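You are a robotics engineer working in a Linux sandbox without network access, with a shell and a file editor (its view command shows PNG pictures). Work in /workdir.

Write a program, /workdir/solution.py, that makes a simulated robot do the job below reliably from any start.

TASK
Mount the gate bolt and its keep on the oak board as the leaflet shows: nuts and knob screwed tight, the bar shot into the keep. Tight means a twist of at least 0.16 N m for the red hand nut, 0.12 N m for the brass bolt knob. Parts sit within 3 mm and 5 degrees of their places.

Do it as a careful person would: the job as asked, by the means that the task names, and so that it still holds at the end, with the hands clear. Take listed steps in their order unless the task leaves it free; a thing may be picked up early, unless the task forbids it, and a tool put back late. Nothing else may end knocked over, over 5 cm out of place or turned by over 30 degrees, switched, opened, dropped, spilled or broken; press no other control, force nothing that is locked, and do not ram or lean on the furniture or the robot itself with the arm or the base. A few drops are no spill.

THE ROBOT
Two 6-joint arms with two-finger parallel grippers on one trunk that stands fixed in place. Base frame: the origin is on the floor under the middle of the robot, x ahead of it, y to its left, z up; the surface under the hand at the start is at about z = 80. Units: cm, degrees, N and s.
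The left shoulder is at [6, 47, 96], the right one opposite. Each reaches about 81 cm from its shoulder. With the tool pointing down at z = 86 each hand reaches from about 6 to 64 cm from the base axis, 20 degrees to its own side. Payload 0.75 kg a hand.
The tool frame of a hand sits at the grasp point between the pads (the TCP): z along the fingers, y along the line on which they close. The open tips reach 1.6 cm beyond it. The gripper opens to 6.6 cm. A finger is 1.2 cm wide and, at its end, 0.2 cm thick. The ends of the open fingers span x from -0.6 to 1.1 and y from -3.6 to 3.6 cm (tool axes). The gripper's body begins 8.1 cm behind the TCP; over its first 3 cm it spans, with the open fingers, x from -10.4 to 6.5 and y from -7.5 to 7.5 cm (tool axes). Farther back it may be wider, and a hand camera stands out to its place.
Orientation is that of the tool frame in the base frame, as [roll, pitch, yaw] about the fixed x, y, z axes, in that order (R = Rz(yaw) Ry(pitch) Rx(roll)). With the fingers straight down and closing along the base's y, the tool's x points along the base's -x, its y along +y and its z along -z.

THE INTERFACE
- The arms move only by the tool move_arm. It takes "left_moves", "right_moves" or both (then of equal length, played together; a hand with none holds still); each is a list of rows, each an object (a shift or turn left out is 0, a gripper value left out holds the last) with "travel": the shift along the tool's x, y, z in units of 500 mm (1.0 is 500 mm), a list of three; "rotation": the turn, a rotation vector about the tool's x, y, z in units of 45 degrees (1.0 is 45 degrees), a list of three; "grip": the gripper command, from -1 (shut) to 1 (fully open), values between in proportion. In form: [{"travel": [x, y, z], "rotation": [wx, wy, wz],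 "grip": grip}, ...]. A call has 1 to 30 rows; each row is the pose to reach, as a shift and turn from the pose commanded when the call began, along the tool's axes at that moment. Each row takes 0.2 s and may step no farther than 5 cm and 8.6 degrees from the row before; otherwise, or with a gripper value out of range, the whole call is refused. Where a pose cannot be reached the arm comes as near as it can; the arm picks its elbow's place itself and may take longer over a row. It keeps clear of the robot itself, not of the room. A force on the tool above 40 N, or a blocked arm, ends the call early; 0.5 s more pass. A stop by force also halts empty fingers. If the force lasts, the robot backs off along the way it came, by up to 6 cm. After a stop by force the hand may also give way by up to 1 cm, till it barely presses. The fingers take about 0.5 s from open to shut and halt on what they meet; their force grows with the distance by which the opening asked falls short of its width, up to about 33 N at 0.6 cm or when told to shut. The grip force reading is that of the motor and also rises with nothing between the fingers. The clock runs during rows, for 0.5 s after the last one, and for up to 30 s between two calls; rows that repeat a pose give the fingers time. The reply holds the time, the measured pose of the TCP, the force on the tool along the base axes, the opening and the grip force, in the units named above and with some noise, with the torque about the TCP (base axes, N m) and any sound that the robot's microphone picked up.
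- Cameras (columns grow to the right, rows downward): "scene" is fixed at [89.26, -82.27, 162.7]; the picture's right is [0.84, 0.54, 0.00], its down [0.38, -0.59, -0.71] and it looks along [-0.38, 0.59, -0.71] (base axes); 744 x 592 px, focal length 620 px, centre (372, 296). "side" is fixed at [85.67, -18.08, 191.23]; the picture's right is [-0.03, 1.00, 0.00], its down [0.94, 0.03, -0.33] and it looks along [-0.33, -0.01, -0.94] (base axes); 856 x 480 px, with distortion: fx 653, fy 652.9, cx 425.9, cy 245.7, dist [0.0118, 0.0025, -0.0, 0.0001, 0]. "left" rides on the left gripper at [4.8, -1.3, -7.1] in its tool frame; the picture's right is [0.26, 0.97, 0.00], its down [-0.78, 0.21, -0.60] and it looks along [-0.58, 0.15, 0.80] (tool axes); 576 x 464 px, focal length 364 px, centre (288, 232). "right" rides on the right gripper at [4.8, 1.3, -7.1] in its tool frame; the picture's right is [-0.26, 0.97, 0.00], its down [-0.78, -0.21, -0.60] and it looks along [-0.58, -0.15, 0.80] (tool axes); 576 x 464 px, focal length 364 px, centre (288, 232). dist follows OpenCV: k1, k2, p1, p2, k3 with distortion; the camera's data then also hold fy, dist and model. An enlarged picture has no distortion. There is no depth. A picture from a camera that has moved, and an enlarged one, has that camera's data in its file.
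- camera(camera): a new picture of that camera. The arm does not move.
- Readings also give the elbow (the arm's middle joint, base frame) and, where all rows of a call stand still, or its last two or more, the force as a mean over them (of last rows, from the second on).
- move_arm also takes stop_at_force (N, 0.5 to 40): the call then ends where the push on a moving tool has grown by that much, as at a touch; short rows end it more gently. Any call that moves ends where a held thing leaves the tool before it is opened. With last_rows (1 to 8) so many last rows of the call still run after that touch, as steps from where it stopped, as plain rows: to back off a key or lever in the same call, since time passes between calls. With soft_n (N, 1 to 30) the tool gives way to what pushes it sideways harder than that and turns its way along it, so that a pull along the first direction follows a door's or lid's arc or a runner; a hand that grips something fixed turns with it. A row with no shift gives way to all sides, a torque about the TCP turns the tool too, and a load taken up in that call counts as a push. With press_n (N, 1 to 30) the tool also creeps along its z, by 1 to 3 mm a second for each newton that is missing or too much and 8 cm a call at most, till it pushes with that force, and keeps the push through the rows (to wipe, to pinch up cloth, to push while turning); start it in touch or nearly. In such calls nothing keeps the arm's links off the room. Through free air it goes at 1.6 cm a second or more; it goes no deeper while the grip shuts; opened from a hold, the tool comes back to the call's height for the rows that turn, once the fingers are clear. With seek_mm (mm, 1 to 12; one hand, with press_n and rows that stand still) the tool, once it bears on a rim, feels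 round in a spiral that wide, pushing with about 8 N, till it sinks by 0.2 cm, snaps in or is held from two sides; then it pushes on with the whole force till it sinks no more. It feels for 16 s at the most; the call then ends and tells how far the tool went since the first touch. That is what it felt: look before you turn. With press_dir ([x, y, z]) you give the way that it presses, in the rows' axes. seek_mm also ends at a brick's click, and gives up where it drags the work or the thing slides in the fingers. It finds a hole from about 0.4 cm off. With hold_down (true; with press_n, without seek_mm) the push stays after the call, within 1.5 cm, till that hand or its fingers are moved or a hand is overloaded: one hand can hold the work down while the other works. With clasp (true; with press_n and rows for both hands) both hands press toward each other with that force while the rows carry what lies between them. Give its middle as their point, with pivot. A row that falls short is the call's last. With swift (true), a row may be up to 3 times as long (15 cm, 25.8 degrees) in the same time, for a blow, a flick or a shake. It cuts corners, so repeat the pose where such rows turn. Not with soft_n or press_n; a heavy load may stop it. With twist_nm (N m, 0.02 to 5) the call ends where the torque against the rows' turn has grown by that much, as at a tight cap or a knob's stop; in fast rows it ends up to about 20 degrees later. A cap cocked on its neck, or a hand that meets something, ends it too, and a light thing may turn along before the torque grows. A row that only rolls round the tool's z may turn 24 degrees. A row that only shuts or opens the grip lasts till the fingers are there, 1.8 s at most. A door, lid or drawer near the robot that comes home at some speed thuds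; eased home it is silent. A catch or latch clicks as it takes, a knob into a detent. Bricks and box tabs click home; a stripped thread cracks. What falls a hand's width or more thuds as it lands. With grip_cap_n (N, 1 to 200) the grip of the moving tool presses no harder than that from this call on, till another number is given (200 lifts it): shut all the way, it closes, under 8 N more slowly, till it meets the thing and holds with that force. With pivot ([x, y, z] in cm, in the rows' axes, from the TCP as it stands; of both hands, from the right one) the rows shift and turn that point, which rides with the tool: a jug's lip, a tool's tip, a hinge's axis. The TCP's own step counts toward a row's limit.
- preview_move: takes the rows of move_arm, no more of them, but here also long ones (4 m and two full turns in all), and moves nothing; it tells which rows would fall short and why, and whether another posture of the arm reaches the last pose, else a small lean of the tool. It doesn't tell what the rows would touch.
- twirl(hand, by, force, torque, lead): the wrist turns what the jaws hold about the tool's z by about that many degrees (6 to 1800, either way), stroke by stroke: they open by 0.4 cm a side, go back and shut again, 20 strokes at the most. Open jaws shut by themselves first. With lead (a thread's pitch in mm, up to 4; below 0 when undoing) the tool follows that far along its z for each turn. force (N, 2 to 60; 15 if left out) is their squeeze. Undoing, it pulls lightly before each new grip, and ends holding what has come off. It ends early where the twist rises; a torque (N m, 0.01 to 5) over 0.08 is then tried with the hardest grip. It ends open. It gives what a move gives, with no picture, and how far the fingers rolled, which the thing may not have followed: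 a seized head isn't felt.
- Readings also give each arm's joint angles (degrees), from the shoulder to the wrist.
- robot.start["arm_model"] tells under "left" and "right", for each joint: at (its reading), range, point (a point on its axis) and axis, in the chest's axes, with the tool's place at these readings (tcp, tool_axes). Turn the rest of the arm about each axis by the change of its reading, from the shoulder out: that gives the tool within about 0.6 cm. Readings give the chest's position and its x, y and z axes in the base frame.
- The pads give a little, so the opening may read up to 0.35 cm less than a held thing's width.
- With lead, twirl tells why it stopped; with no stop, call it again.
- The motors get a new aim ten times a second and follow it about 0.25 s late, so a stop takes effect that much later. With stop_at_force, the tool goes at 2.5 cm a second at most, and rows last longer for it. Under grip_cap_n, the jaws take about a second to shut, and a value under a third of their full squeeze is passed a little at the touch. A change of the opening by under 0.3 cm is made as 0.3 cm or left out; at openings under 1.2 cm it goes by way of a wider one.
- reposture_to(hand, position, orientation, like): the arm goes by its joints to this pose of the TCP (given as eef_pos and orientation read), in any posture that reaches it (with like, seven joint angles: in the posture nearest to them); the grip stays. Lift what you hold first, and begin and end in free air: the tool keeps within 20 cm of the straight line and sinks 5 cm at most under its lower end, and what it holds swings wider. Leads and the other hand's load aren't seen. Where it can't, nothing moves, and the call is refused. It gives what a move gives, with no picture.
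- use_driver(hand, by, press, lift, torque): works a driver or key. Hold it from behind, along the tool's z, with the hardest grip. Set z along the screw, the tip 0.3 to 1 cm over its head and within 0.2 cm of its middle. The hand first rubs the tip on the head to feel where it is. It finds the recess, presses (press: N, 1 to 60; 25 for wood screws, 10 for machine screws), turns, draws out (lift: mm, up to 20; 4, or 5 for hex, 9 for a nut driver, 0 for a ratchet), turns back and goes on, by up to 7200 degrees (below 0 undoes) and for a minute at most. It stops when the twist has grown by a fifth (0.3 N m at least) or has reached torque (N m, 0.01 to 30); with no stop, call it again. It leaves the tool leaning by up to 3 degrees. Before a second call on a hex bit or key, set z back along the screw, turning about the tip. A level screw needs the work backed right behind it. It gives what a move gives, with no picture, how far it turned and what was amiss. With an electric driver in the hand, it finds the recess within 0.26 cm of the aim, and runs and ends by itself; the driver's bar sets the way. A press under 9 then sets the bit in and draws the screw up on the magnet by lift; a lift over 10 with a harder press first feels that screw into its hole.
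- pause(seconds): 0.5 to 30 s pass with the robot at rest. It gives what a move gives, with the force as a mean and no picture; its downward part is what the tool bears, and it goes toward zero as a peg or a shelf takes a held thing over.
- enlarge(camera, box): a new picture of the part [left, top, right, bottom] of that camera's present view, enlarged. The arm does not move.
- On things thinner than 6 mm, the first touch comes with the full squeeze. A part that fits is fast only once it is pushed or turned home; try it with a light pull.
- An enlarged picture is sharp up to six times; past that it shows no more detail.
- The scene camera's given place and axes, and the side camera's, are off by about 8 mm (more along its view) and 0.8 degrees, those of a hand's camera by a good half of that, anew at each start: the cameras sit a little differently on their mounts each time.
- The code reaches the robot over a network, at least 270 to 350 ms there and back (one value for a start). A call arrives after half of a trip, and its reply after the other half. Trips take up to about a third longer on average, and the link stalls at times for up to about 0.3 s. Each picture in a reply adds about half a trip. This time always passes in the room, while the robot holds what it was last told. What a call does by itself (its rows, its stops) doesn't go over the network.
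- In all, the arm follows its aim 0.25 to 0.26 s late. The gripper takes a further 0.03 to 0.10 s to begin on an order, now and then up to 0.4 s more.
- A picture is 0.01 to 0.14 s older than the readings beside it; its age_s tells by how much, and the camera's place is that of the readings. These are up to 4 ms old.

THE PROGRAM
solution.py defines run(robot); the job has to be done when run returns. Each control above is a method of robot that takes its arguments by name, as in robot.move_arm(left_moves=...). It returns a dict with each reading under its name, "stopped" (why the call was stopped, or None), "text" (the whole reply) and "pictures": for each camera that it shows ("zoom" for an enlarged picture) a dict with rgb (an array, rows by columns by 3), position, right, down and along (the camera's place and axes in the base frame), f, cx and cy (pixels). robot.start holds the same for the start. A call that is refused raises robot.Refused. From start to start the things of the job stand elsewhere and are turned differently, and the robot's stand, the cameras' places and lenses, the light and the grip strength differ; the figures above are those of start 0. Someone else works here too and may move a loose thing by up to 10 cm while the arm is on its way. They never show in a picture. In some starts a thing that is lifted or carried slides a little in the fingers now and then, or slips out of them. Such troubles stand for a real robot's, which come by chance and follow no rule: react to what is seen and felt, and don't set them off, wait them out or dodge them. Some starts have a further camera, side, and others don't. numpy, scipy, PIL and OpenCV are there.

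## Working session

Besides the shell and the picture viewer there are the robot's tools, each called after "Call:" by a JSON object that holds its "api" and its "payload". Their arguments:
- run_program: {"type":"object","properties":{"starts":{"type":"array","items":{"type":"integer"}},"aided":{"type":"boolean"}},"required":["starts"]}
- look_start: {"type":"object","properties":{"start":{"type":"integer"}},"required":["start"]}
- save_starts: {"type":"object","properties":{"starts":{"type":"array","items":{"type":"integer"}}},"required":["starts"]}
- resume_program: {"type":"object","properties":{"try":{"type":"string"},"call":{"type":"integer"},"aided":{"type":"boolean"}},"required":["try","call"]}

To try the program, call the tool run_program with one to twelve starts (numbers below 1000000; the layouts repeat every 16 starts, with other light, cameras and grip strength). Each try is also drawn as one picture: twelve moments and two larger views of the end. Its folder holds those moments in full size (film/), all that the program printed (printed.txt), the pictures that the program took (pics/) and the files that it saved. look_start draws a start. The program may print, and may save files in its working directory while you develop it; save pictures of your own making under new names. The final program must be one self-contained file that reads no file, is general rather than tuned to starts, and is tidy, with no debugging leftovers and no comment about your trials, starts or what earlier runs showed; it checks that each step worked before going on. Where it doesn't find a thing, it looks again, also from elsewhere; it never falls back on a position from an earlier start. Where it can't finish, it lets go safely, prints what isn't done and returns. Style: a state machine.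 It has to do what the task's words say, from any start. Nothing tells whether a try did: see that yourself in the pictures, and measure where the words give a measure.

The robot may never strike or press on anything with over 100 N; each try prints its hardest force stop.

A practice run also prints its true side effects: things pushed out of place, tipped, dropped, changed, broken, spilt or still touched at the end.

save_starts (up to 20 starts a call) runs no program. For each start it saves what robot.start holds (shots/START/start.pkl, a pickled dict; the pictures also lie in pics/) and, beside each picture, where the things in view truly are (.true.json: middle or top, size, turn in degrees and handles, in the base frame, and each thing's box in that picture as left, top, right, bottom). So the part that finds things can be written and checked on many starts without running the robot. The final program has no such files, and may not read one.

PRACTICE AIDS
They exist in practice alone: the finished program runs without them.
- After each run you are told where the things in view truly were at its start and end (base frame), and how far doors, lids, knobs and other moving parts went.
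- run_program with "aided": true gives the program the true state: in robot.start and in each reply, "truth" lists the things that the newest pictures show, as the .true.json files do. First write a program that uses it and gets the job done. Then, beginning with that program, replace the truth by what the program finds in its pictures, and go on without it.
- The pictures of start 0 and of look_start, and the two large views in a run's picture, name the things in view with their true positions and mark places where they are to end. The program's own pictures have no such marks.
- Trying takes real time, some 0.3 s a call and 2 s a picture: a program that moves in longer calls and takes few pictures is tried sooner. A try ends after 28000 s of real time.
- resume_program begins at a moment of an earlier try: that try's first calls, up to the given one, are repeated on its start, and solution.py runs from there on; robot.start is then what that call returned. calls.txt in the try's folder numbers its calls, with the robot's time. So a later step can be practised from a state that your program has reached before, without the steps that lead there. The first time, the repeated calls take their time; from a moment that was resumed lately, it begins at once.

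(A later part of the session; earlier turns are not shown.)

```bash
cd /workdir; ls; ls dev dev/src; wc -l dev/src/*; cat dev/build.sh; cat dev/src/10_geo.py
```

```text
dev
pics
runs
shots
solution.py
start0
dev:
__pycache__
arm0.py
base0.py
build.sh
data.py
expl.py
geo.py
kin.py
mont.py
pics.py
rec.py
sfm.py
sfm2.py
shape.py
shapefit.py
sol.py
src
viz.py

dev/src:
10_geo.py
20_shape.py
30_arm.py
40_calib.py
50_find.py
  149 dev/src/10_geo.py
  326 dev/src/20_shape.py
  246 dev/src/30_arm.py
   89 dev/src/40_calib.py
  263 dev/src/50_find.py
 1073 total
cd /workdir/dev; cat src/*.py > sol.py; python -c "import sol"
import itertools
from dataclasses import dataclass

import cv2
import numpy as np
from scipy.spatial import cKDTree
from scipy.spatial.transform import Rotation

TABLE = 80.0
X, Y, Z = np.eye(3)


# ---------------------------------------------------------------- poses and pictures (cm, degrees)

def rot(vector):
    return cv2.Rodrigues(np.radians(np.asarray(vector, float)))[0]


def rotvec(R):
    return np.degrees(Rotation.from_matrix(R).as_rotvec())


def unit(v):
    return v / (np.linalg.norm(v, axis=-1, keepdims=True) + 1e-12)


def angle(a, b):
    return np.degrees(np.arccos(np.clip(unit(a) @ unit(b), -1, 1)))


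def angle_about(axis, a, b):
    return np.degrees(np.arctan2(axis @ np.cross(a, b), a @ b - (a @ axis) * (b @ axis)))


def swing(a, b):
    """The least turn that takes the direction a to b."""
    axis = np.cross(a, b)
    return rot(unit(axis if np.linalg.norm(axis) > 1e-6 else np.cross(a, [0.6, 0.8, 0.01])) * angle(a, b))


def wrapped(degrees):
    return (degrees + 180) % 360 - 180


def ramp(x, low, high):
    return np.clip((x - low) / (high - low), 0, 1)


def pose(R=None, p=(0, 0, 0)):
    T = np.eye(4)
    if R is not None:
        T[:3, :3] = R
    T[:3, 3] = p
    return T


def shift(*p):
    return pose(None, np.ravel(p))


def turn(vector):
    return pose(rot(vector))


def inv(T):
    return pose(T[:3, :3].T, -T[:3, :3].T @ T[:3, 3])


def apply(T, P):
    return np.asarray(P, float) @ T[:3, :3].T + T[:3, 3]


def nudged(T, x):
    return T @ pose(rot(x[3:]), x[:3])


def difference(A, B):
    """The shift and the turn from pose B to pose A, along the base axes."""
    return np.r_[A[:3, 3] - B[:3, 3], rotvec(A[:3, :3] @ B[:3, :3].T)]


def between(A, B, t):
    d = difference(B, A) * t
    return pose(rot(d[3:]) @ A[:3, :3], A[:3, 3] + d[:3])


def squared_up(columns):
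    u, _, v = np.linalg.svd(np.stack(columns, 1))
    return u @ v


DOWN = turn(180 * Y)


def pointing_down(p, yaw=0.0):
    """A tool pose with the fingers down; at yaw 0 the hand's camera looks away from the robot."""
    return pose(rot(yaw * Z), p) @ DOWN


class View:
    """A picture and the pose of the camera that took it."""

    def __init__(self, picture):
        self.rgb = picture["rgb"]
        self.given = pose(squared_up([picture[k] for k in ("right", "down", "along")]), picture["position"])
        self.T = self.given
        self.f, self.c = picture["f"], np.array([picture["cx"], picture["cy"]]) - 0.5
        self.size = np.array(self.rgb.shape[1::-1])
        self.covered = np.zeros(self.rgb.shape[:2], bool)
        self.blurred, self.colours = {}, {}

    def smooth(self, sigma):
        key = round(2 * np.log2(sigma / 0.7))
        if key not in self.blurred:
            self.blurred[key] = cv2.GaussianBlur(self.rgb.astype("f4"), (0, 0), 0.7 * 2 ** (key / 2))
        return self.blurred[key]

    def depth(self, P):
        return (np.asarray(P, float) - self.T[:3, 3]) @ self.T[:3, 2]

    def project(self, P):
        Q = (np.asarray(P, float) - self.T[:3, 3]) @ self.T[:3, :3]
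        return Q[..., :2] / np.maximum(Q[..., 2:], 1e-3) * self.f + self.c

    def shows(self, P):
        uv = self.project(P)
        ij = np.clip(np.round(uv), 0, self.size - 1).astype(int)
        within = (self.depth(P) > 2) & (uv > 2).all(-1) & (uv < self.size - 3).all(-1)
        return within & ~self.covered[ij[..., 1], ij[..., 0]]

    def rays(self, uv):
        xy = (np.asarray(uv, float) - self.c) / self.f
        return np.concatenate([xy, np.ones_like(xy[..., :1])], -1) @ self.T[:3, :3].T

    def on_level(self, uv, z):
        d = self.rays(uv)
        return self.T[:3, 3] + d * ((z - self.T[2, 3]) / np.minimum(d[..., 2:], -1e-3))

    def cover(self, P, margin=0):
        """Marks the hull of these points as hiding what lies behind it."""
        P = np.asarray(P, float)
        uv = self.project(P[self.depth(P) > 0.5])
        if len(uv) > 2:
            mask = np.zeros(self.covered.shape, "u1")
            hull = cv2.convexHull(np.clip(uv, -20000, 20000).astype("i4"))
            cv2.fillConvexPoly(mask, hull, 1)
            if margin >= 1:
                cv2.polylines(mask, [hull], True, 1, int(2 * margin))
            self.covered |= mask > 0
```

```bash
cd /workdir; cat dev/src/20_shape.py
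```

```text
# ---------------------------------------------------------------- shapes, and fitting them to pictures

# A material is told from its surroundings by one mix of R, G and B that is higher inside it.
ANY, BLACK, RED, STEEL, SHADE = range(5)
SIGHT_LINE = np.r_[0.1:1:0.1, 1:4.5:0.2][:, None]
MIX = np.array([[0, 0, 0], [-1, 0, 0.6], [1, -2, 1], [-0.35, 0, 1], [-0.6, -0.3, 0]], float)


class Shape:
    """The edges of a rigid thing, with enough of its volume to tell which of them a camera sees."""

    def __init__(self, step):
        self.step, self.rows, self.limbs, self.boxes, self.rounds = step, [], [], [], []

    def edge(self, a, b, n1, n2, kind=ANY, smooth=False, weight=1.0, face=False):
        a, b = np.array(a, float), np.array(b, float)
        length = np.linalg.norm(b - a)
        count = max(1, round(length / self.step))
        weight *= min(1.0, length / self.step)
        for t in (np.arange(count) + 0.5) / count:
            self.rows.append([*(a + t * (b - a)), *((b - a) / length), *n1, *n2, kind, smooth, weight, face])

    def prism(self, outline, lo, hi, kind, axes=(0, 1, 2), weights=(1.0, 1.0), face=False):
        """An anticlockwise outline in the first two axes, drawn out along the third."""
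        A = np.eye(3)[list(axes)]
        pts = np.array(outline, float) @ A[:2]
        sides = unit(np.roll(pts, -1, 0) - pts)
        normals = np.cross(sides, A[2])
        for i, a in enumerate(pts):
            b = pts[(i + 1) % len(pts)]
            if weights[0]:
                self.edge(a + lo * A[2], b + lo * A[2], -A[2], normals[i], kind, weight=weights[0])
            self.edge(a + hi * A[2], b + hi * A[2], A[2], normals[i], kind, weight=weights[1], face=face)
            if weights[0]:
                smooth = normals[i] @ normals[i - 1] > 0.5
                self.edge(a + lo * A[2], a + hi * A[2], normals[i - 1], normals[i], kind, smooth, weights[0])

    def ring(self, centre, r, n1, n2, kind, weight=1.0, count=None, face=False, smooth=False):
        """A circle about z; the normals of the faces that meet in it are given as (outward, up)."""
        count = count or max(12, round(2 * np.pi * r / self.step))
        for t in np.arange(count) * 2 * np.pi / count:
            out, up = np.array([np.cos(t), np.sin(t), 0]), np.array([0, 0, 1.0])
            self.rows.append([*(centre + r * out), -out[1], out[0], 0, *(n1[0] * out + n1[1] * up),
                              *(n2[0] * out + n2[1] * up), kind, smooth, weight, face])

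    def lathe(self, xy, profile, kind, weight=1.0, foot=1.0):
        """A turned body; the profile lists (radius, height) from the bottom up."""
        pts = np.array(profile, float)
        sides = unit(np.diff(pts, axis=0))
        normals = np.vstack([[0, -1], sides[:, ::-1] * [1, -1], [0, 1]])
        for i, (r, z) in enumerate(pts):
            if i or foot:
                self.ring(np.array([*xy, z]), r, normals[i], normals[i + 1], kind, weight * (1 if i else foot),
                          smooth=normals[i] @ normals[i + 1] > 0.9)
        for a, b, n in zip(pts, pts[1:], normals[1:]):
            if b[1] > a[1]:
                self.limbs.append((np.array([*xy, 0.0]), a, b, n, kind, weight))
        self.rounds.append((np.array(xy, float), pts))

    def solid(self, lo, hi):
        self.boxes.append((np.array(lo, float), np.array(hi, float)))

    def inside(self, P, margin=0.03):
        hit = np.zeros(P.shape[:-1], bool)
        for lo, hi in self.boxes:
            hit |= ((P > lo + margin) & (P < hi - margin)).all(-1)
        for xy, pts in self.rounds:
            r = np.interp(P[..., 2], pts[:, 1], pts[:, 0], left=0, right=0)
            hit |= np.hypot(P[..., 0] - xy[0], P[..., 1] - xy[1]) < r - margin
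        return hit

    def seen(self, eye):
        """Points of the edges seen from eye: place, tangent, outward direction, material and weight."""
        rows = [np.asarray(self.rows)]
        self.rows = rows[0]
        for origin, a, b, n, kind, weight in self.limbs:
            d = eye - origin
            reach = (a[0] * n[0] - (d[2] - a[1]) * n[1]) / (n[0] * max(np.hypot(*d[:2]), 1e-6))
            if abs(reach) < 1:
                count = max(1, round(np.linalg.norm(b - a) / min(self.step, 0.2)))
                for t in np.arctan2(d[1], d[0]) + np.arccos(reach) * np.array([1, -1]):
                    B = np.array([[np.cos(t), np.sin(t), 0], [0, 0, 1]])
                    normal, look = n @ B, 0.01 * unit(d - a @ B)
                    rows.append([[*(origin + (a + s * (b - a)) @ B), *(unit(b - a) @ B), *(normal + look),
                                  *(normal - look), kind, 1, weight, 0] for s in (np.arange(count) + 0.5) / count])
        rows = np.vstack(rows)
        to_eye = unit(eye - rows[:, :3])
        f1, f2 = (rows[:, 6:9] * to_eye).sum(1) > 0, (rows[:, 9:12] * to_eye).sum(1) > 0
        keep = (f1 ^ f2) | (f1 & f2 & (rows[:, 13] == 0))
        rows, to_eye, crease, f1 = rows[keep], to_eye[keep], (f1 & f2)[keep], f1[keep]
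        line = to_eye[:, None] * SIGHT_LINE
        keep = ~self.inside(rows[:, None, :3] + line).any(1)
        face = (rows[:, 15] > 0) & f1
        inner = ~face & (crease | self.inside(rows[:, None, :3] - line).any(1))
        out = np.where(face[:, None], rows[:, 9:12] - rows[:, 6:9] * (rows[:, 6:9] * rows[:, 9:12]).sum(1)[:, None],
                       rows[:, 6:9] + rows[:, 9:12])
        kind = np.where(inner, ANY, rows[:, 12]).astype(int)
        weight = rows[:, 14] * np.where(inner, 0.4, 1.0)
        return rows[keep, :3], rows[keep, 3:6], out[keep], kind[keep], weight[keep]


class Group:
    """Shapes at given poses that are fitted as one; screens are further shapes that only hide them."""

    def __init__(self, members, screens=()):
        self.members, self.screens = list(members), list(screens)

    def seen(self, eye):
        found = []
        for i, (shape, T) in enumerate(self.members):
            P, D, out, kind, weight = shape.seen(apply(inv(T), eye))
            P, free = apply(T, P), np.ones(len(P), bool)
            line = P[:, None] + unit(eye - P)[:, None] * SIGHT_LINE
            for other, place in self.members[:i] + self.members[i + 1:] + self.screens:
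                free &= ~other.inside(apply(inv(place), line)).any(1)
            found.append([a[free] for a in (P, D @ T[:3, :3].T, out @ T[:3, :3].T, kind, weight)])
        return [np.concatenate(a) for a in zip(*found)]


def rounded(a, b, r):
    turn = np.radians([0, 30, 60, 90])
    return [((a - r) * sx + r * np.cos(t + k * np.pi / 2), (b - r) * sy + r * np.sin(t + k * np.pi / 2))
            for k, (sx, sy) in enumerate([(1, 1), (-1, 1), (-1, -1), (1, -1)]) for t in turn]


SHEET, GUIDE_TOP, GUIDE_OUT, GUIDE_IN, HOLE_Y, HOLE_R = 0.3, 2.0, 0.97, 0.73, 2.0, 0.36


def fitting(half, guides, holes):
    """The bolt plate or the keep: a sheet with holes, under square guides that run along x."""
    s = Shape(0.25)
    s.prism(rounded(half, 2.9, 0.4), 0, SHEET, BLACK, weights=(0.7, 1.0))
    s.solid([-half + 0.05, -2.85, 0], [half - 0.05, 2.85, SHEET])
    o, i, top, roof = GUIDE_OUT, GUIDE_IN, GUIDE_TOP, GUIDE_TOP - GUIDE_OUT + GUIDE_IN
    arch = [(i, SHEET), (o, SHEET), (o, top - 0.2), (o - 0.06, top - 0.06), (o - 0.2, top), (0.2 - o, top),
            (0.06 - o, top - 0.06), (-o, top - 0.2), (-o, SHEET), (-i, SHEET), (-i, roof), (i, roof)]
    for x in guides:
        s.prism(arch, x - 1, x + 1, BLACK, axes=(1, 2, 0))
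        s.solid([x - 1, 0.05 - o, roof], [x + 1, o - 0.05, top])
        s.solid([x - 1, i, 0], [x + 1, o, top - 0.1])
        s.solid([x - 1, -o, 0], [x + 1, -i, top - 0.1])
    for x, y in holes:
        s.ring(np.array([x, y, SHEET]), HOLE_R, (0, 1), (-1, 0), ANY, 1.2)
    return s


OAK_TOP, STUD_TOP, PLATE_X, KEEP_X = 3.5, 1.3, -2.15, 6.7
STUDS = [(PLATE_X - 1, 2), (PLATE_X + 1, -2), (KEEP_X, -2)]
TRAY_STANDS = [((x - a, y - b, 0), (x + a, y + b, 0.85)) for x, y, a, b in (
    (-12, -4.8, 0.35, 1.5), (-2, -4.8, 0.35, 1.5), (-13, 3.1, 0.35, 2.6), (-5, 3.1, 0.35, 2.6), (6.9, -3.3, 1.7, 1.5),
    (2.5, 5, 0.25, 0.25), (8.25, 5, 0.25, 0.25), (14, 5, 0.25, 0.25))]
LEAFLET_PANEL, LEAFLET_SLOPE = 30.0, rot(-28 * X)


def stud(s, xy, top=STUD_TOP, weight=2.0):
    s.lathe(xy, [(0.3, 0), (0.3, top - 0.12), (0.2, top)], STEEL, weight, foot=0.3)


def oak_board():
    s = Shape(0.4)
    for a, b in ((-10.5, 4.55), (5.05, 10.5)):
        s.solid([a, -5, -OAK_TOP], [b, 5, 0])
        for y in (-5, 5):
            s.edge((a, y, 0), (b, y, 0), (0, 0, 1), (0, y / 5, 0))
    for x, side, kind in ((-10.5, -1, ANY), (10.5, 1, ANY), (4.55, 1, ANY), (5.05, -1, ANY)):
        s.edge((x, -5, 0), (x, 5, 0), (0, 0, 1), (side, 0, 0), kind)
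    for xy in STUDS:
        stud(s, xy)
    stud(s, (KEEP_X, 2), 1.0)
    return s


def hand_nut():
    s = Shape(0.15)
    s.lathe((0, 0), [(0.65, 0), (0.65, 1.8), (1.19, 1.8), (1.19, 2.8)], RED, foot=0.7)
    s.ring(np.array([0, 0, 2.8]), 0.32, (0, 1), (-1, 0), ANY)
    return s


def knob():
    s = Shape(0.15)
    s.lathe((0, 0), [(0.2, 0), (0.3, 0.12), (0.3, 0.7), (0.55, 0.7), (0.55, 3.0), (1.25, 3.4), (1.25, 4.3),
                     (1.05, 4.58), (0.6, 4.75), (0.05, 4.8)], ANY)
    return s


def steel_bar(hole):
    s = Shape(0.3)
    h = 0.65
    for k in range(4):
        R = rot([90 * k, 0, 0])
        up, side = R @ [0, 0, 1.0], R @ [0, 1.0, 0]
        s.edge(R @ [-8.2, h, h], R @ [8.2, h, h], up, side, ANY)
        for e in (-1, 1):
            slope = unit(up * 0.3 + [0.15 * e, 0, 0])
            s.edge(R @ [8.5 * e, -0.5, 0.5], R @ [8.5 * e, 0.5, 0.5], slope, (e, 0, 0), ANY, weight=3)
    if hole:
        s.ring(h * Z, 0.32, (0, 1), (-1, 0), ANY, 4.0, count=16)
    s.solid([-8.4, -h, -h], [8.4, h, h])
    return s


def parts_board():
    s = Shape(0.6)
    s.prism([(16.5, 8.5), (-16.5, 8.5), (-16.5, -8.5), (16.5, -8.5)], -0.9, 0, ANY, weights=(0, 1.0))
    for lo, hi in TRAY_STANDS:
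        s.prism([hi[:2], (lo[0], hi[1]), lo[:2], (hi[0], lo[1])], 0, hi[2], ANY, weights=(0, 2.0))
    return s


def leaflet():
    s = Shape(0.8)
    foot, top = np.array([0, -9.65, 0.1]), np.array([0, -9.65, 0]) + LEAFLET_PANEL * LEAFLET_SLOPE[:, 2]
    front = -LEAFLET_SLOPE[:, 1]
    for side in (-1, 1):
        s.edge(foot + 21 * side * X, top + 21 * side * X, front, side * X)
        s.edge((21 * side, -9.65, 0.2), (21 * side, 9.65, 0.2), Z, side * X)
    s.edge(foot - 21 * X, foot + 21 * X, front, -Z)
    s.edge(top - 21 * X, top + 21 * X, front, Y)
    return s


def candidates(view, uv, normal, kind, span):
    """Looks across each edge point for steps in colour: the best three, as offsets and strengths."""
    step = max(0.5, span / 12)
    s = np.arange(-span - 2 * step, span + 2.01 * step, step)
    along = normal[:, ::-1] * [1, -1]
    image = view.smooth(max(0.7, 0.7 * step))
    grid = (uv[:, None] + s[:, None] * normal[:, None]).astype("f4")
    side = (along[:, None] * max(1.2, step)).astype("f4")
    strip = sum(cv2.remap(image, grid + k * side, None, cv2.INTER_LINEAR, borderMode=cv2.BORDER_REPLICATE)
                for k in (-1, 0, 1)) / 3
    change = strip[:, 2:] - strip[:, :-2]
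    level = np.sqrt(strip[:, 1:-1].mean(2) + 25)
    plain = np.linalg.norm(change, axis=2) * 0.5
    strength = np.where(kind[:, None] == ANY, plain, -np.einsum("nsc,nc->ns", change, MIX[kind])) / level
    a, b, c = strength[:, :-2], strength[:, 1:-1], strength[:, 2:]
    peak = np.where((b > a) & (b >= c) & (b > 0), b, 0)
    offset = s[2:-2] + step * 0.5 * (a - c) / np.minimum(a - 2 * b + c, -1e-6)
    best = np.argsort(-peak, axis=1)[:, :3]
    peak, offset = np.take_along_axis(peak, best, 1), np.take_along_axis(offset, best, 1)
    return np.where(peak > 0, offset, 0), peak ** 2 / (peak ** 2 + 0.25) * (peak / (peak[:, :1] + 1e-6)) ** 0.5


def edge_points(shape, T, view):
    P, D, out, kind, weight = shape.seen(apply(inv(T), view.T[:3, 3]))
    W = apply(T, P)
    uv = view.project(W)
    tangent = view.project(W + 0.01 * D @ T[:3, :3].T) - uv
    normal = unit(tangent[:, ::-1] * [1, -1] + 1e-9)
    normal *= np.where((normal * (view.project(W + 0.01 * out @ T[:3, :3].T) - uv)).sum(1) < 0, -1, 1)[:, None]
    depth = view.depth(W)
    weight = weight * np.clip(np.linalg.norm(tangent, axis=1) * depth / view.f / 0.007, 0, 1)
    ok = view.shows(W)
    return P[ok], uv[ok], normal[ok], kind[ok], weight[ok], depth[ok]


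STEPS = [nudged(np.eye(4), 1e-3 * e) for e in np.eye(6)]


def fit(sights, T, sigma, spans, prior=None, frame=np.eye(4)):
    """Moves the pose T until a shape's edges lie on the pictures' edges; sights pairs shapes with views.

    sigma (cm and degrees, at and along a frame in the shape) is how far it may stray from the prior pose,
    and spans are how far the edges are sought in each round. Returns the pose and the share of edges found.
    """
    prior = T if prior is None else prior
    R, p = frame[:3, :3], frame[:3, 3]
    A = np.block([[R.T, np.radians(np.cross(p, R.T))], [np.zeros((3, 3)), R.T]]) / np.asarray(sigma)[:, None]
    stiff, share = A.T @ A, 0.0
    for span in spans:
        parts = []
        for shape, view in sights:
            P, uv, normal, kind, weight, depth = edge_points(shape, T, view)
            if len(P) < 6:
                continue
            scale = view.f / np.median(depth)
            pixels = max(2.5, span * scale)
            offset, strength = candidates(view, uv, normal, kind, pixels)
            J = np.stack([((view.project(apply(T @ step, P)) - uv) * normal).sum(1) * 1e3 for step in STEPS], 1)
            noise = np.full(len(P), np.hypot(0.4, 0.012 * scale))
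            parts.append((J, offset, strength, weight, np.full(len(P), pixels), noise))
        if not parts:
            return T, 0.0
        J, offset, strength, weight, pixels, noise = (np.concatenate(a) for a in zip(*parts))
        away = inv(T) @ prior
        x0, x = np.r_[away[:3, 3], rotvec(away[:3, :3])], np.zeros(6)
        for width in (0.7, 0.5, 0.4, 0.3, 0.22, 0.16, 0.16):
            tolerance = np.maximum(width * pixels, 1.3 * noise)
            miss = offset - (J @ x)[:, None]
            like = strength * np.exp(-0.5 * (miss / tolerance[:, None]) ** 2)
            total = like.sum(1) + 1e-9
            w = weight * total / (total + 0.15) / np.maximum(tolerance, noise) ** 2
            H = J.T @ (J * w[:, None]) + stiff
            x = x + np.linalg.solve(H, J.T @ (w * (like * miss).sum(1) / total) + stiff @ (x0 - x))
        T = nudged(T, x)
        near = strength * np.exp(-0.5 * ((offset - (J @ x)[:, None]) / (2.5 * noise[:, None])) ** 2)
        share = near.max(1) @ weight / weight.sum()
    return T, share


def surest(fits):
    return max(fits, key=lambda found: found[1], default=(None, 0.0))


FINGER_TIP = 1.6


def finger_corners(side, width, length):
    """The four corners of a finger's section at that distance from its tip, in the tool's frame."""
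    x0, x1 = -0.163 - 0.367 * length, 0.83 + 0.189 * length
    y0, y1 = width / 2 + 0.1 * length, width / 2 + 0.147 + 0.455 * length
    return np.array([[x, side * y, FINGER_TIP - length] for x, y in ((x0, y0), (x1, y0), (x1, y1), (x0, y1))])


def fingers(width):
    s = Shape(0.12)
    for side in (-1, 1):
        tip, root = finger_corners(side, width, 0), finger_corners(side, width, 4.0)
        normals = unit(np.cross(np.roll(tip, -1, 0) - tip, tip - root)) * side
        for i in range(4):
            s.edge(tip[i], root[i], normals[i - 1], normals[i], BLACK, weight=0.4)
            s.edge(tip[i], tip[(i + 1) % 4], (0, 0, 1), normals[i], BLACK, weight=2.0)
    return s
```

```bash
cd /workdir; cat dev/src/30_arm.py
```

```text
# ---------------------------------------------------------------- the arms

class Setback(Exception):
    """A step did not go as planned."""


class Chain:
    """An arm's six turning joints, from the robot's own description of them."""

    def __init__(self, start, side):
        model = start["arm_model"][side]
        chest = pose(squared_up(start["chest axes"]), start["chest position"])
        self.used = [i for i, (low, high) in enumerate(model["range"]) if high > low]
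        self.low, self.high = np.array(model["range"])[self.used].T
        self.at = np.array(model["at"])[self.used]
        self.points = apply(chest, np.array(model["point"])[self.used])
        self.axes = unit(np.array(model["axis"])[self.used] @ chest[:3, :3].T)
        self.tool = chest @ pose(squared_up(model["tool_axes"]), model["tcp"])
        straight_wrist = np.r_[self.at[:3], 0, 0, 0]
        self.tool, self.axes, self.points = self.links(straight_wrist)
        self.at, self.shoulder = straight_wrist, self.points[1]

    def links(self, q):
        """The tool's pose, the joints' axes and a point on each."""
        R, p, axes, points = np.eye(3), np.zeros(3), [], []
        for axis, point, change in zip(self.axes, self.points, q - self.at):
            axes.append(R @ axis)
            points.append(R @ point + p)
            step = rot(axis * change)
            R, p = R @ step, p + R @ (point - step @ point)
        return pose(R, p) @ self.tool, np.array(axes), np.array(points)

    def forward(self, q):
        return self.links(q)[0]

    def slopes(self, q):
        T, axes, points = self.links(q)
        return np.vstack([np.radians(np.cross(axes, T[:3, 3] - points)).T, axes.T])

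    def polished(self, T, q):
        for _ in range(3):
            J = self.slopes(q)
            q = q + np.linalg.solve(J.T @ J + 1e-6 * np.eye(6), J.T @ difference(T, self.forward(q)))
        return q

    def solve(self, T, margin=4.0):
        """The joint angles for the pose T, elbow up and that far within their ranges, or None."""
        shoulder, elbow, wrist = self.points[[1, 2, 4]]
        upper, fore = elbow - shoulder, wrist - elbow
        goal = apply(T @ inv(self.tool), wrist) - shoulder
        a, b = np.linalg.norm(upper), np.linalg.norm(fore)
        cosine = (goal @ goal - a * a - b * b) / (2 * a * b)
        if abs(cosine) >= 1:
            return None
        base = angle_about(self.axes[0], upper + fore, goal)
        bend = np.degrees(np.arccos(cosine)) - angle(upper, fore)
        R0, R2 = rot(self.axes[0] * base), rot(self.axes[2] * bend)
        lift = angle_about(self.axes[1], upper + R2 @ fore, R0.T @ goal)
        B = np.stack([self.axes[3], self.axes[4], np.cross(self.axes[3], self.axes[4])], 1)
        W = B.T @ (R0 @ rot(self.axes[1] * lift) @ R2).T @ T[:3, :3] @ self.tool[:3, :3].T @ B
        hand = np.arctan2([W[1, 0], np.hypot(W[1, 0], W[2, 0]), W[0, 1]], [-W[2, 0], W[0, 0], W[0, 2]])
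        q = self.at + np.r_[base, lift, bend, np.degrees(hand)]
        inside = (q > self.low + margin).all() and (q < self.high - margin).all()
        return q if inside and q[4] > 3 * margin and q[2] > 4 * margin else None


class Arm:
    """One arm, steered by its joints. Poses are true ones, as far as the calibration knows them."""

    FRICTION = np.array([0.12, 0.75, 0.38, 0.17, 0.22, 0.1])  # degrees by which each joint trails its aim
    WIDEST = 6.6

    def __init__(self, robot, side):
        self.robot, self.side, self.sign = robot, side, 1 if side == "left" else -1
        self.chain = Chain(robot.start, side)
        self.offsets, self.heading = np.zeros(6), np.zeros(6)
        self.take(robot.start)
        self.aim, self.opening = self.read.copy(), self.WIDEST
        self.lens = View(robot.start["pictures"][side])
        self.mount = self.given_mount = inv(self.T) @ self.lens.given

    @property
    def q(self):
        return self.read + self.offsets

    @property
    def T(self):
        return self.chain.forward(self.q)

    def take(self, reply):
        R = Rotation.from_euler("xyz", reply[f"{self.side}_orientation"], degrees=True).as_matrix()
        rough = np.array(reply[f"{self.side}_joint angles"])[self.chain.used]
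        self.read = self.chain.polished(pose(R, reply[f"{self.side}_eef_pos"]), rough)
        self.width, self.reply = reply[f"{self.side}_grip_width"], reply
        return reply

    def play(self, rows, **options):
        """One call of rows (shift, turn); true if a torque that was asked for ended it."""
        moves = [dict(travel=list(p / 50), rotation=list(w / 45), grip=self.opening / 3.3 - 1) for p, w in rows]
        stopped = self.take(self.robot.move_arm(**{f"{self.side}_moves": moves}, **options))["stopped"]
        if stopped:
            self.aim, self.heading = self.read.copy(), np.zeros(6)
            if "torque" not in stopped or "twist_nm" not in options:
                raise Setback(f"the {self.side} arm {stopped}")
        return bool(stopped)

    def send(self, aims, **options):
        while len(aims):
            start, rows, w = inv(self.chain.forward(self.aim)), [], np.zeros(3)
            for aim in aims[:30]:
                D = start @ self.chain.forward(aim)
                short = rotvec(D[:3, :3])
                w = min(short, short - 360 * unit(short), key=lambda v: np.linalg.norm(v - w))
                rows.append((D[:3, 3], w))
            if self.play(rows, **options):
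                return True
            self.aim, aims = aims[len(rows) - 1], aims[len(rows):]
        return False

    def follow(self, path, learn=False, **options):
        """Takes the joints along a path, each aimed ahead by what its friction holds it back."""
        last, lead, aims = self.q, self.aim - self.read, []
        moved = np.zeros(6, bool)
        for i, q in enumerate(path):
            moving = np.abs(q - last) > 0.02
            self.heading, last = np.where(moving, np.sign(q - last), self.heading), np.where(moving, q, last)
            moved |= moving
            gain = 0.65 if i < len(path) - 1 else 1.0
            lead = lead + gain * moved * (self.heading * self.FRICTION - lead)
            aims.append(last - self.offsets + lead)
        stopped = self.send(aims, **options)
        if learn and not stopped:
            self.aim = self.aim - 0.5 * np.clip(path[-1] - self.q, -0.8, 0.8) * moved
        return stopped

    def roll(self, degrees, rests=1):
        """Turns the last joint alone, after the jaws have reached their opening."""
        turns = np.r_[np.linspace(0, degrees, int(abs(degrees) / 22) + 2), [degrees] * rests]
        self.play([(np.zeros(3), w * Z) for w in turns])
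        self.aim[5] += degrees
        self.heading[5] = np.sign(degrees)

    def joints_for(self, T):
        q = self.chain.solve(T, 0.5)
        if q is None:
            raise Setback(f"the {self.side} arm cannot reach that far")
        return self.chain.polished(T, q)

    def paced(self, route, speed):
        """Rows along a finely sampled route of joint angles, easing in and out; speed is in cm a row."""
        poses = [self.chain.forward(q) for q in route]
        steps = np.array([difference(b, a) for a, b in zip(poses, poses[1:])])
        effort = np.maximum(np.linalg.norm(steps[:, :3], axis=1) / speed,
                            np.linalg.norm(steps[:, 3:], axis=1) / min(6.5, 4 * speed))
        way = np.r_[0, np.cumsum(effort + 1e-6)]
        count = int(np.ceil(way[-1])) + 2
        pace = np.minimum(1, np.minimum(np.arange(1, count + 1) / 2, np.arange(count, 0, -1) / 2.5))
        marks = np.cumsum(pace) / pace.sum() * way[-1]
        return list(np.stack([np.interp(marks, way, joint) for joint in np.transpose(route)], 1))

    def slide_to(self, T, speed=1.5, learn=False):
        """Moves the tool along a straight line."""
        start = self.T
        path = self.paced([self.q] + [self.joints_for(between(start, T, t / 8)) for t in range(1, 9)], speed)
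        self.follow(path + path[-1:], learn)

    def miss(self, T, point=(0, 0, 0)):
        """How far a point of the tool, and the tool's turn, are from what the pose T asks."""
        return difference(T @ shift(point), self.T @ shift(point))

    def trim(self, T, point=(0, 0, 0), free=Z, slack=0.25):
        """A small step towards T. The point is held to its place across the direction free; the wrist,
        which has the least friction, does what is too fine for the large joints."""
        J = self.chain.slopes(self.q)
        J[:3] += np.radians(np.cross(J[3:].T, self.T[:3, :3] @ point)).T
        W = np.zeros((6, 6))
        W[:3, :3] = (np.eye(3) - np.outer(free, free)) / 0.02 + np.outer(free, free) / slack
        W[3:, 3:] = np.diag([1 / 0.7, 1 / 0.7, 1 / 0.25])
        effort = np.diag(np.array([0.2, 0.3, 0.3, 0.5, 0.5, 1.0]) ** -2)
        wanted, use = W @ self.miss(T, point), np.ones(6, bool)
        for _ in range(2):
            A = W @ J * use
            step = np.linalg.solve(A.T @ A + effort, A.T @ wanted)
            use &= (np.abs(step) > [0.1, 0.25, 0.2, 0.04, 0.04, 0.08]) | (step * self.heading > 0.02)
        self.follow([self.q + step * t for t in (0.5, 0.85, 1, 1)], learn=True)

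    def settle(self, T, point=(0, 0, 0), free=Z, within=0.05, slack=0.25):
        """Trims until the point is that near its place; returns what is left."""
        for attempt in range(6):
            miss = self.miss(T, point)
            along = miss[:3] @ free
            across = np.linalg.norm(miss[:3] - along * free)
            if attempt == 5 or across < within and abs(along) < slack and np.abs(miss[3:]).max() < 1.2:
                return across
            self.trim(T, point, free, slack)

    def jaws(self, opening, force=200):
        self.opening = float(np.clip(opening, 0, self.WIDEST))
        self.play([(np.zeros(3), np.zeros(3))], grip_cap_n=force)

    @property
    def twist(self):
        """The torque with which the hand turns what it holds about the fingers' axis."""
        return -self.T[:3, 2] @ self.reply[f"{self.side}_moment"]

    def look(self, points=None, margin=0.6):
        """A picture from the hand's camera, enlarged round the given points if there are any."""
        if points is None:
            picture = self.robot.camera(camera=self.side)["pictures"][self.side]
        else:
            lens = self.lens
            lens.T = self.T @ self.mount
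            uv = np.clip(lens.project(points), 0, lens.size)
            pad = margin * lens.f / max(np.median(lens.depth(points)), 3.0)
            half = lens.size / 2 * np.clip(((np.ptp(uv, axis=0) + 2 * pad) / lens.size).max(), 0.2, 1.0)
            middle = np.clip((uv.min(0) + uv.max(0)) / 2, half, lens.size - half)
            box = [int(round(v)) for v in np.r_[middle - half, middle + half]]
            picture = self.robot.enlarge(camera=self.side, box=box)["pictures"]["zoom"]
        view = View(picture)
        self.read = self.chain.polished(view.given @ inv(self.given_mount), self.read)
        view.T, view.arm, view.read, view.width = self.T @ self.mount, self, self.read, self.width
        self.mask_fingers(view)
        return view

    def bulk(self, q, opening):
        """The hand and the forearm at these joint angles, as balls (x, y, z, radius) with a margin."""
        T, _, joints = self.chain.links(q)
        balls = [[*p, 0] for side in (-1, 1) for length in (0.45, 1.1, 2, 3.2, 4.5, 6)
                 for p in finger_corners(side, opening, length)]
        for side in (-1, 1):
            balls += [[0, side * (opening / 2 + 2.2), -6.5, 2.2], [0, side * 2.8, -9.3, 2.7],
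                      [-0.5, side * 5.7, -9.3, 2.2], [0.5, side * 5.7, -9.3, 2.2], [-8.3, side * 0.8, -10.4, 2.9]]
        balls = np.array(balls + [[-4.5, 0, -11.3, 2.9], [5.5, -1.3 * self.sign, -7.9, 1.6], [0, 0, -13, 3.7],
                                  [0, 0, -17, 3.5]])
        forearm = [[*(joints[4] + t * (joints[2] - joints[4])), 4] for t in (0, 0.25, 0.5, 0.75)]
        return np.vstack([np.c_[apply(T, balls[:, :3]), balls[:, 3]], forearm])

    def mask_fingers(self, view):
        T = view.T @ inv(self.mount)
        view.covered[:] = False
        for side in (-1, 1):
            tip, knuckle, root = (finger_corners(side, view.width, length) for length in (0, 4.0, 7.5))
            view.cover(apply(T, np.vstack([tip, knuckle, root])), 0.006 * view.f)
            view.cover(apply(T, np.vstack([knuckle, root, knuckle + [0, 5 * side, 0], root + [0, 3 * side, 0]])))
```

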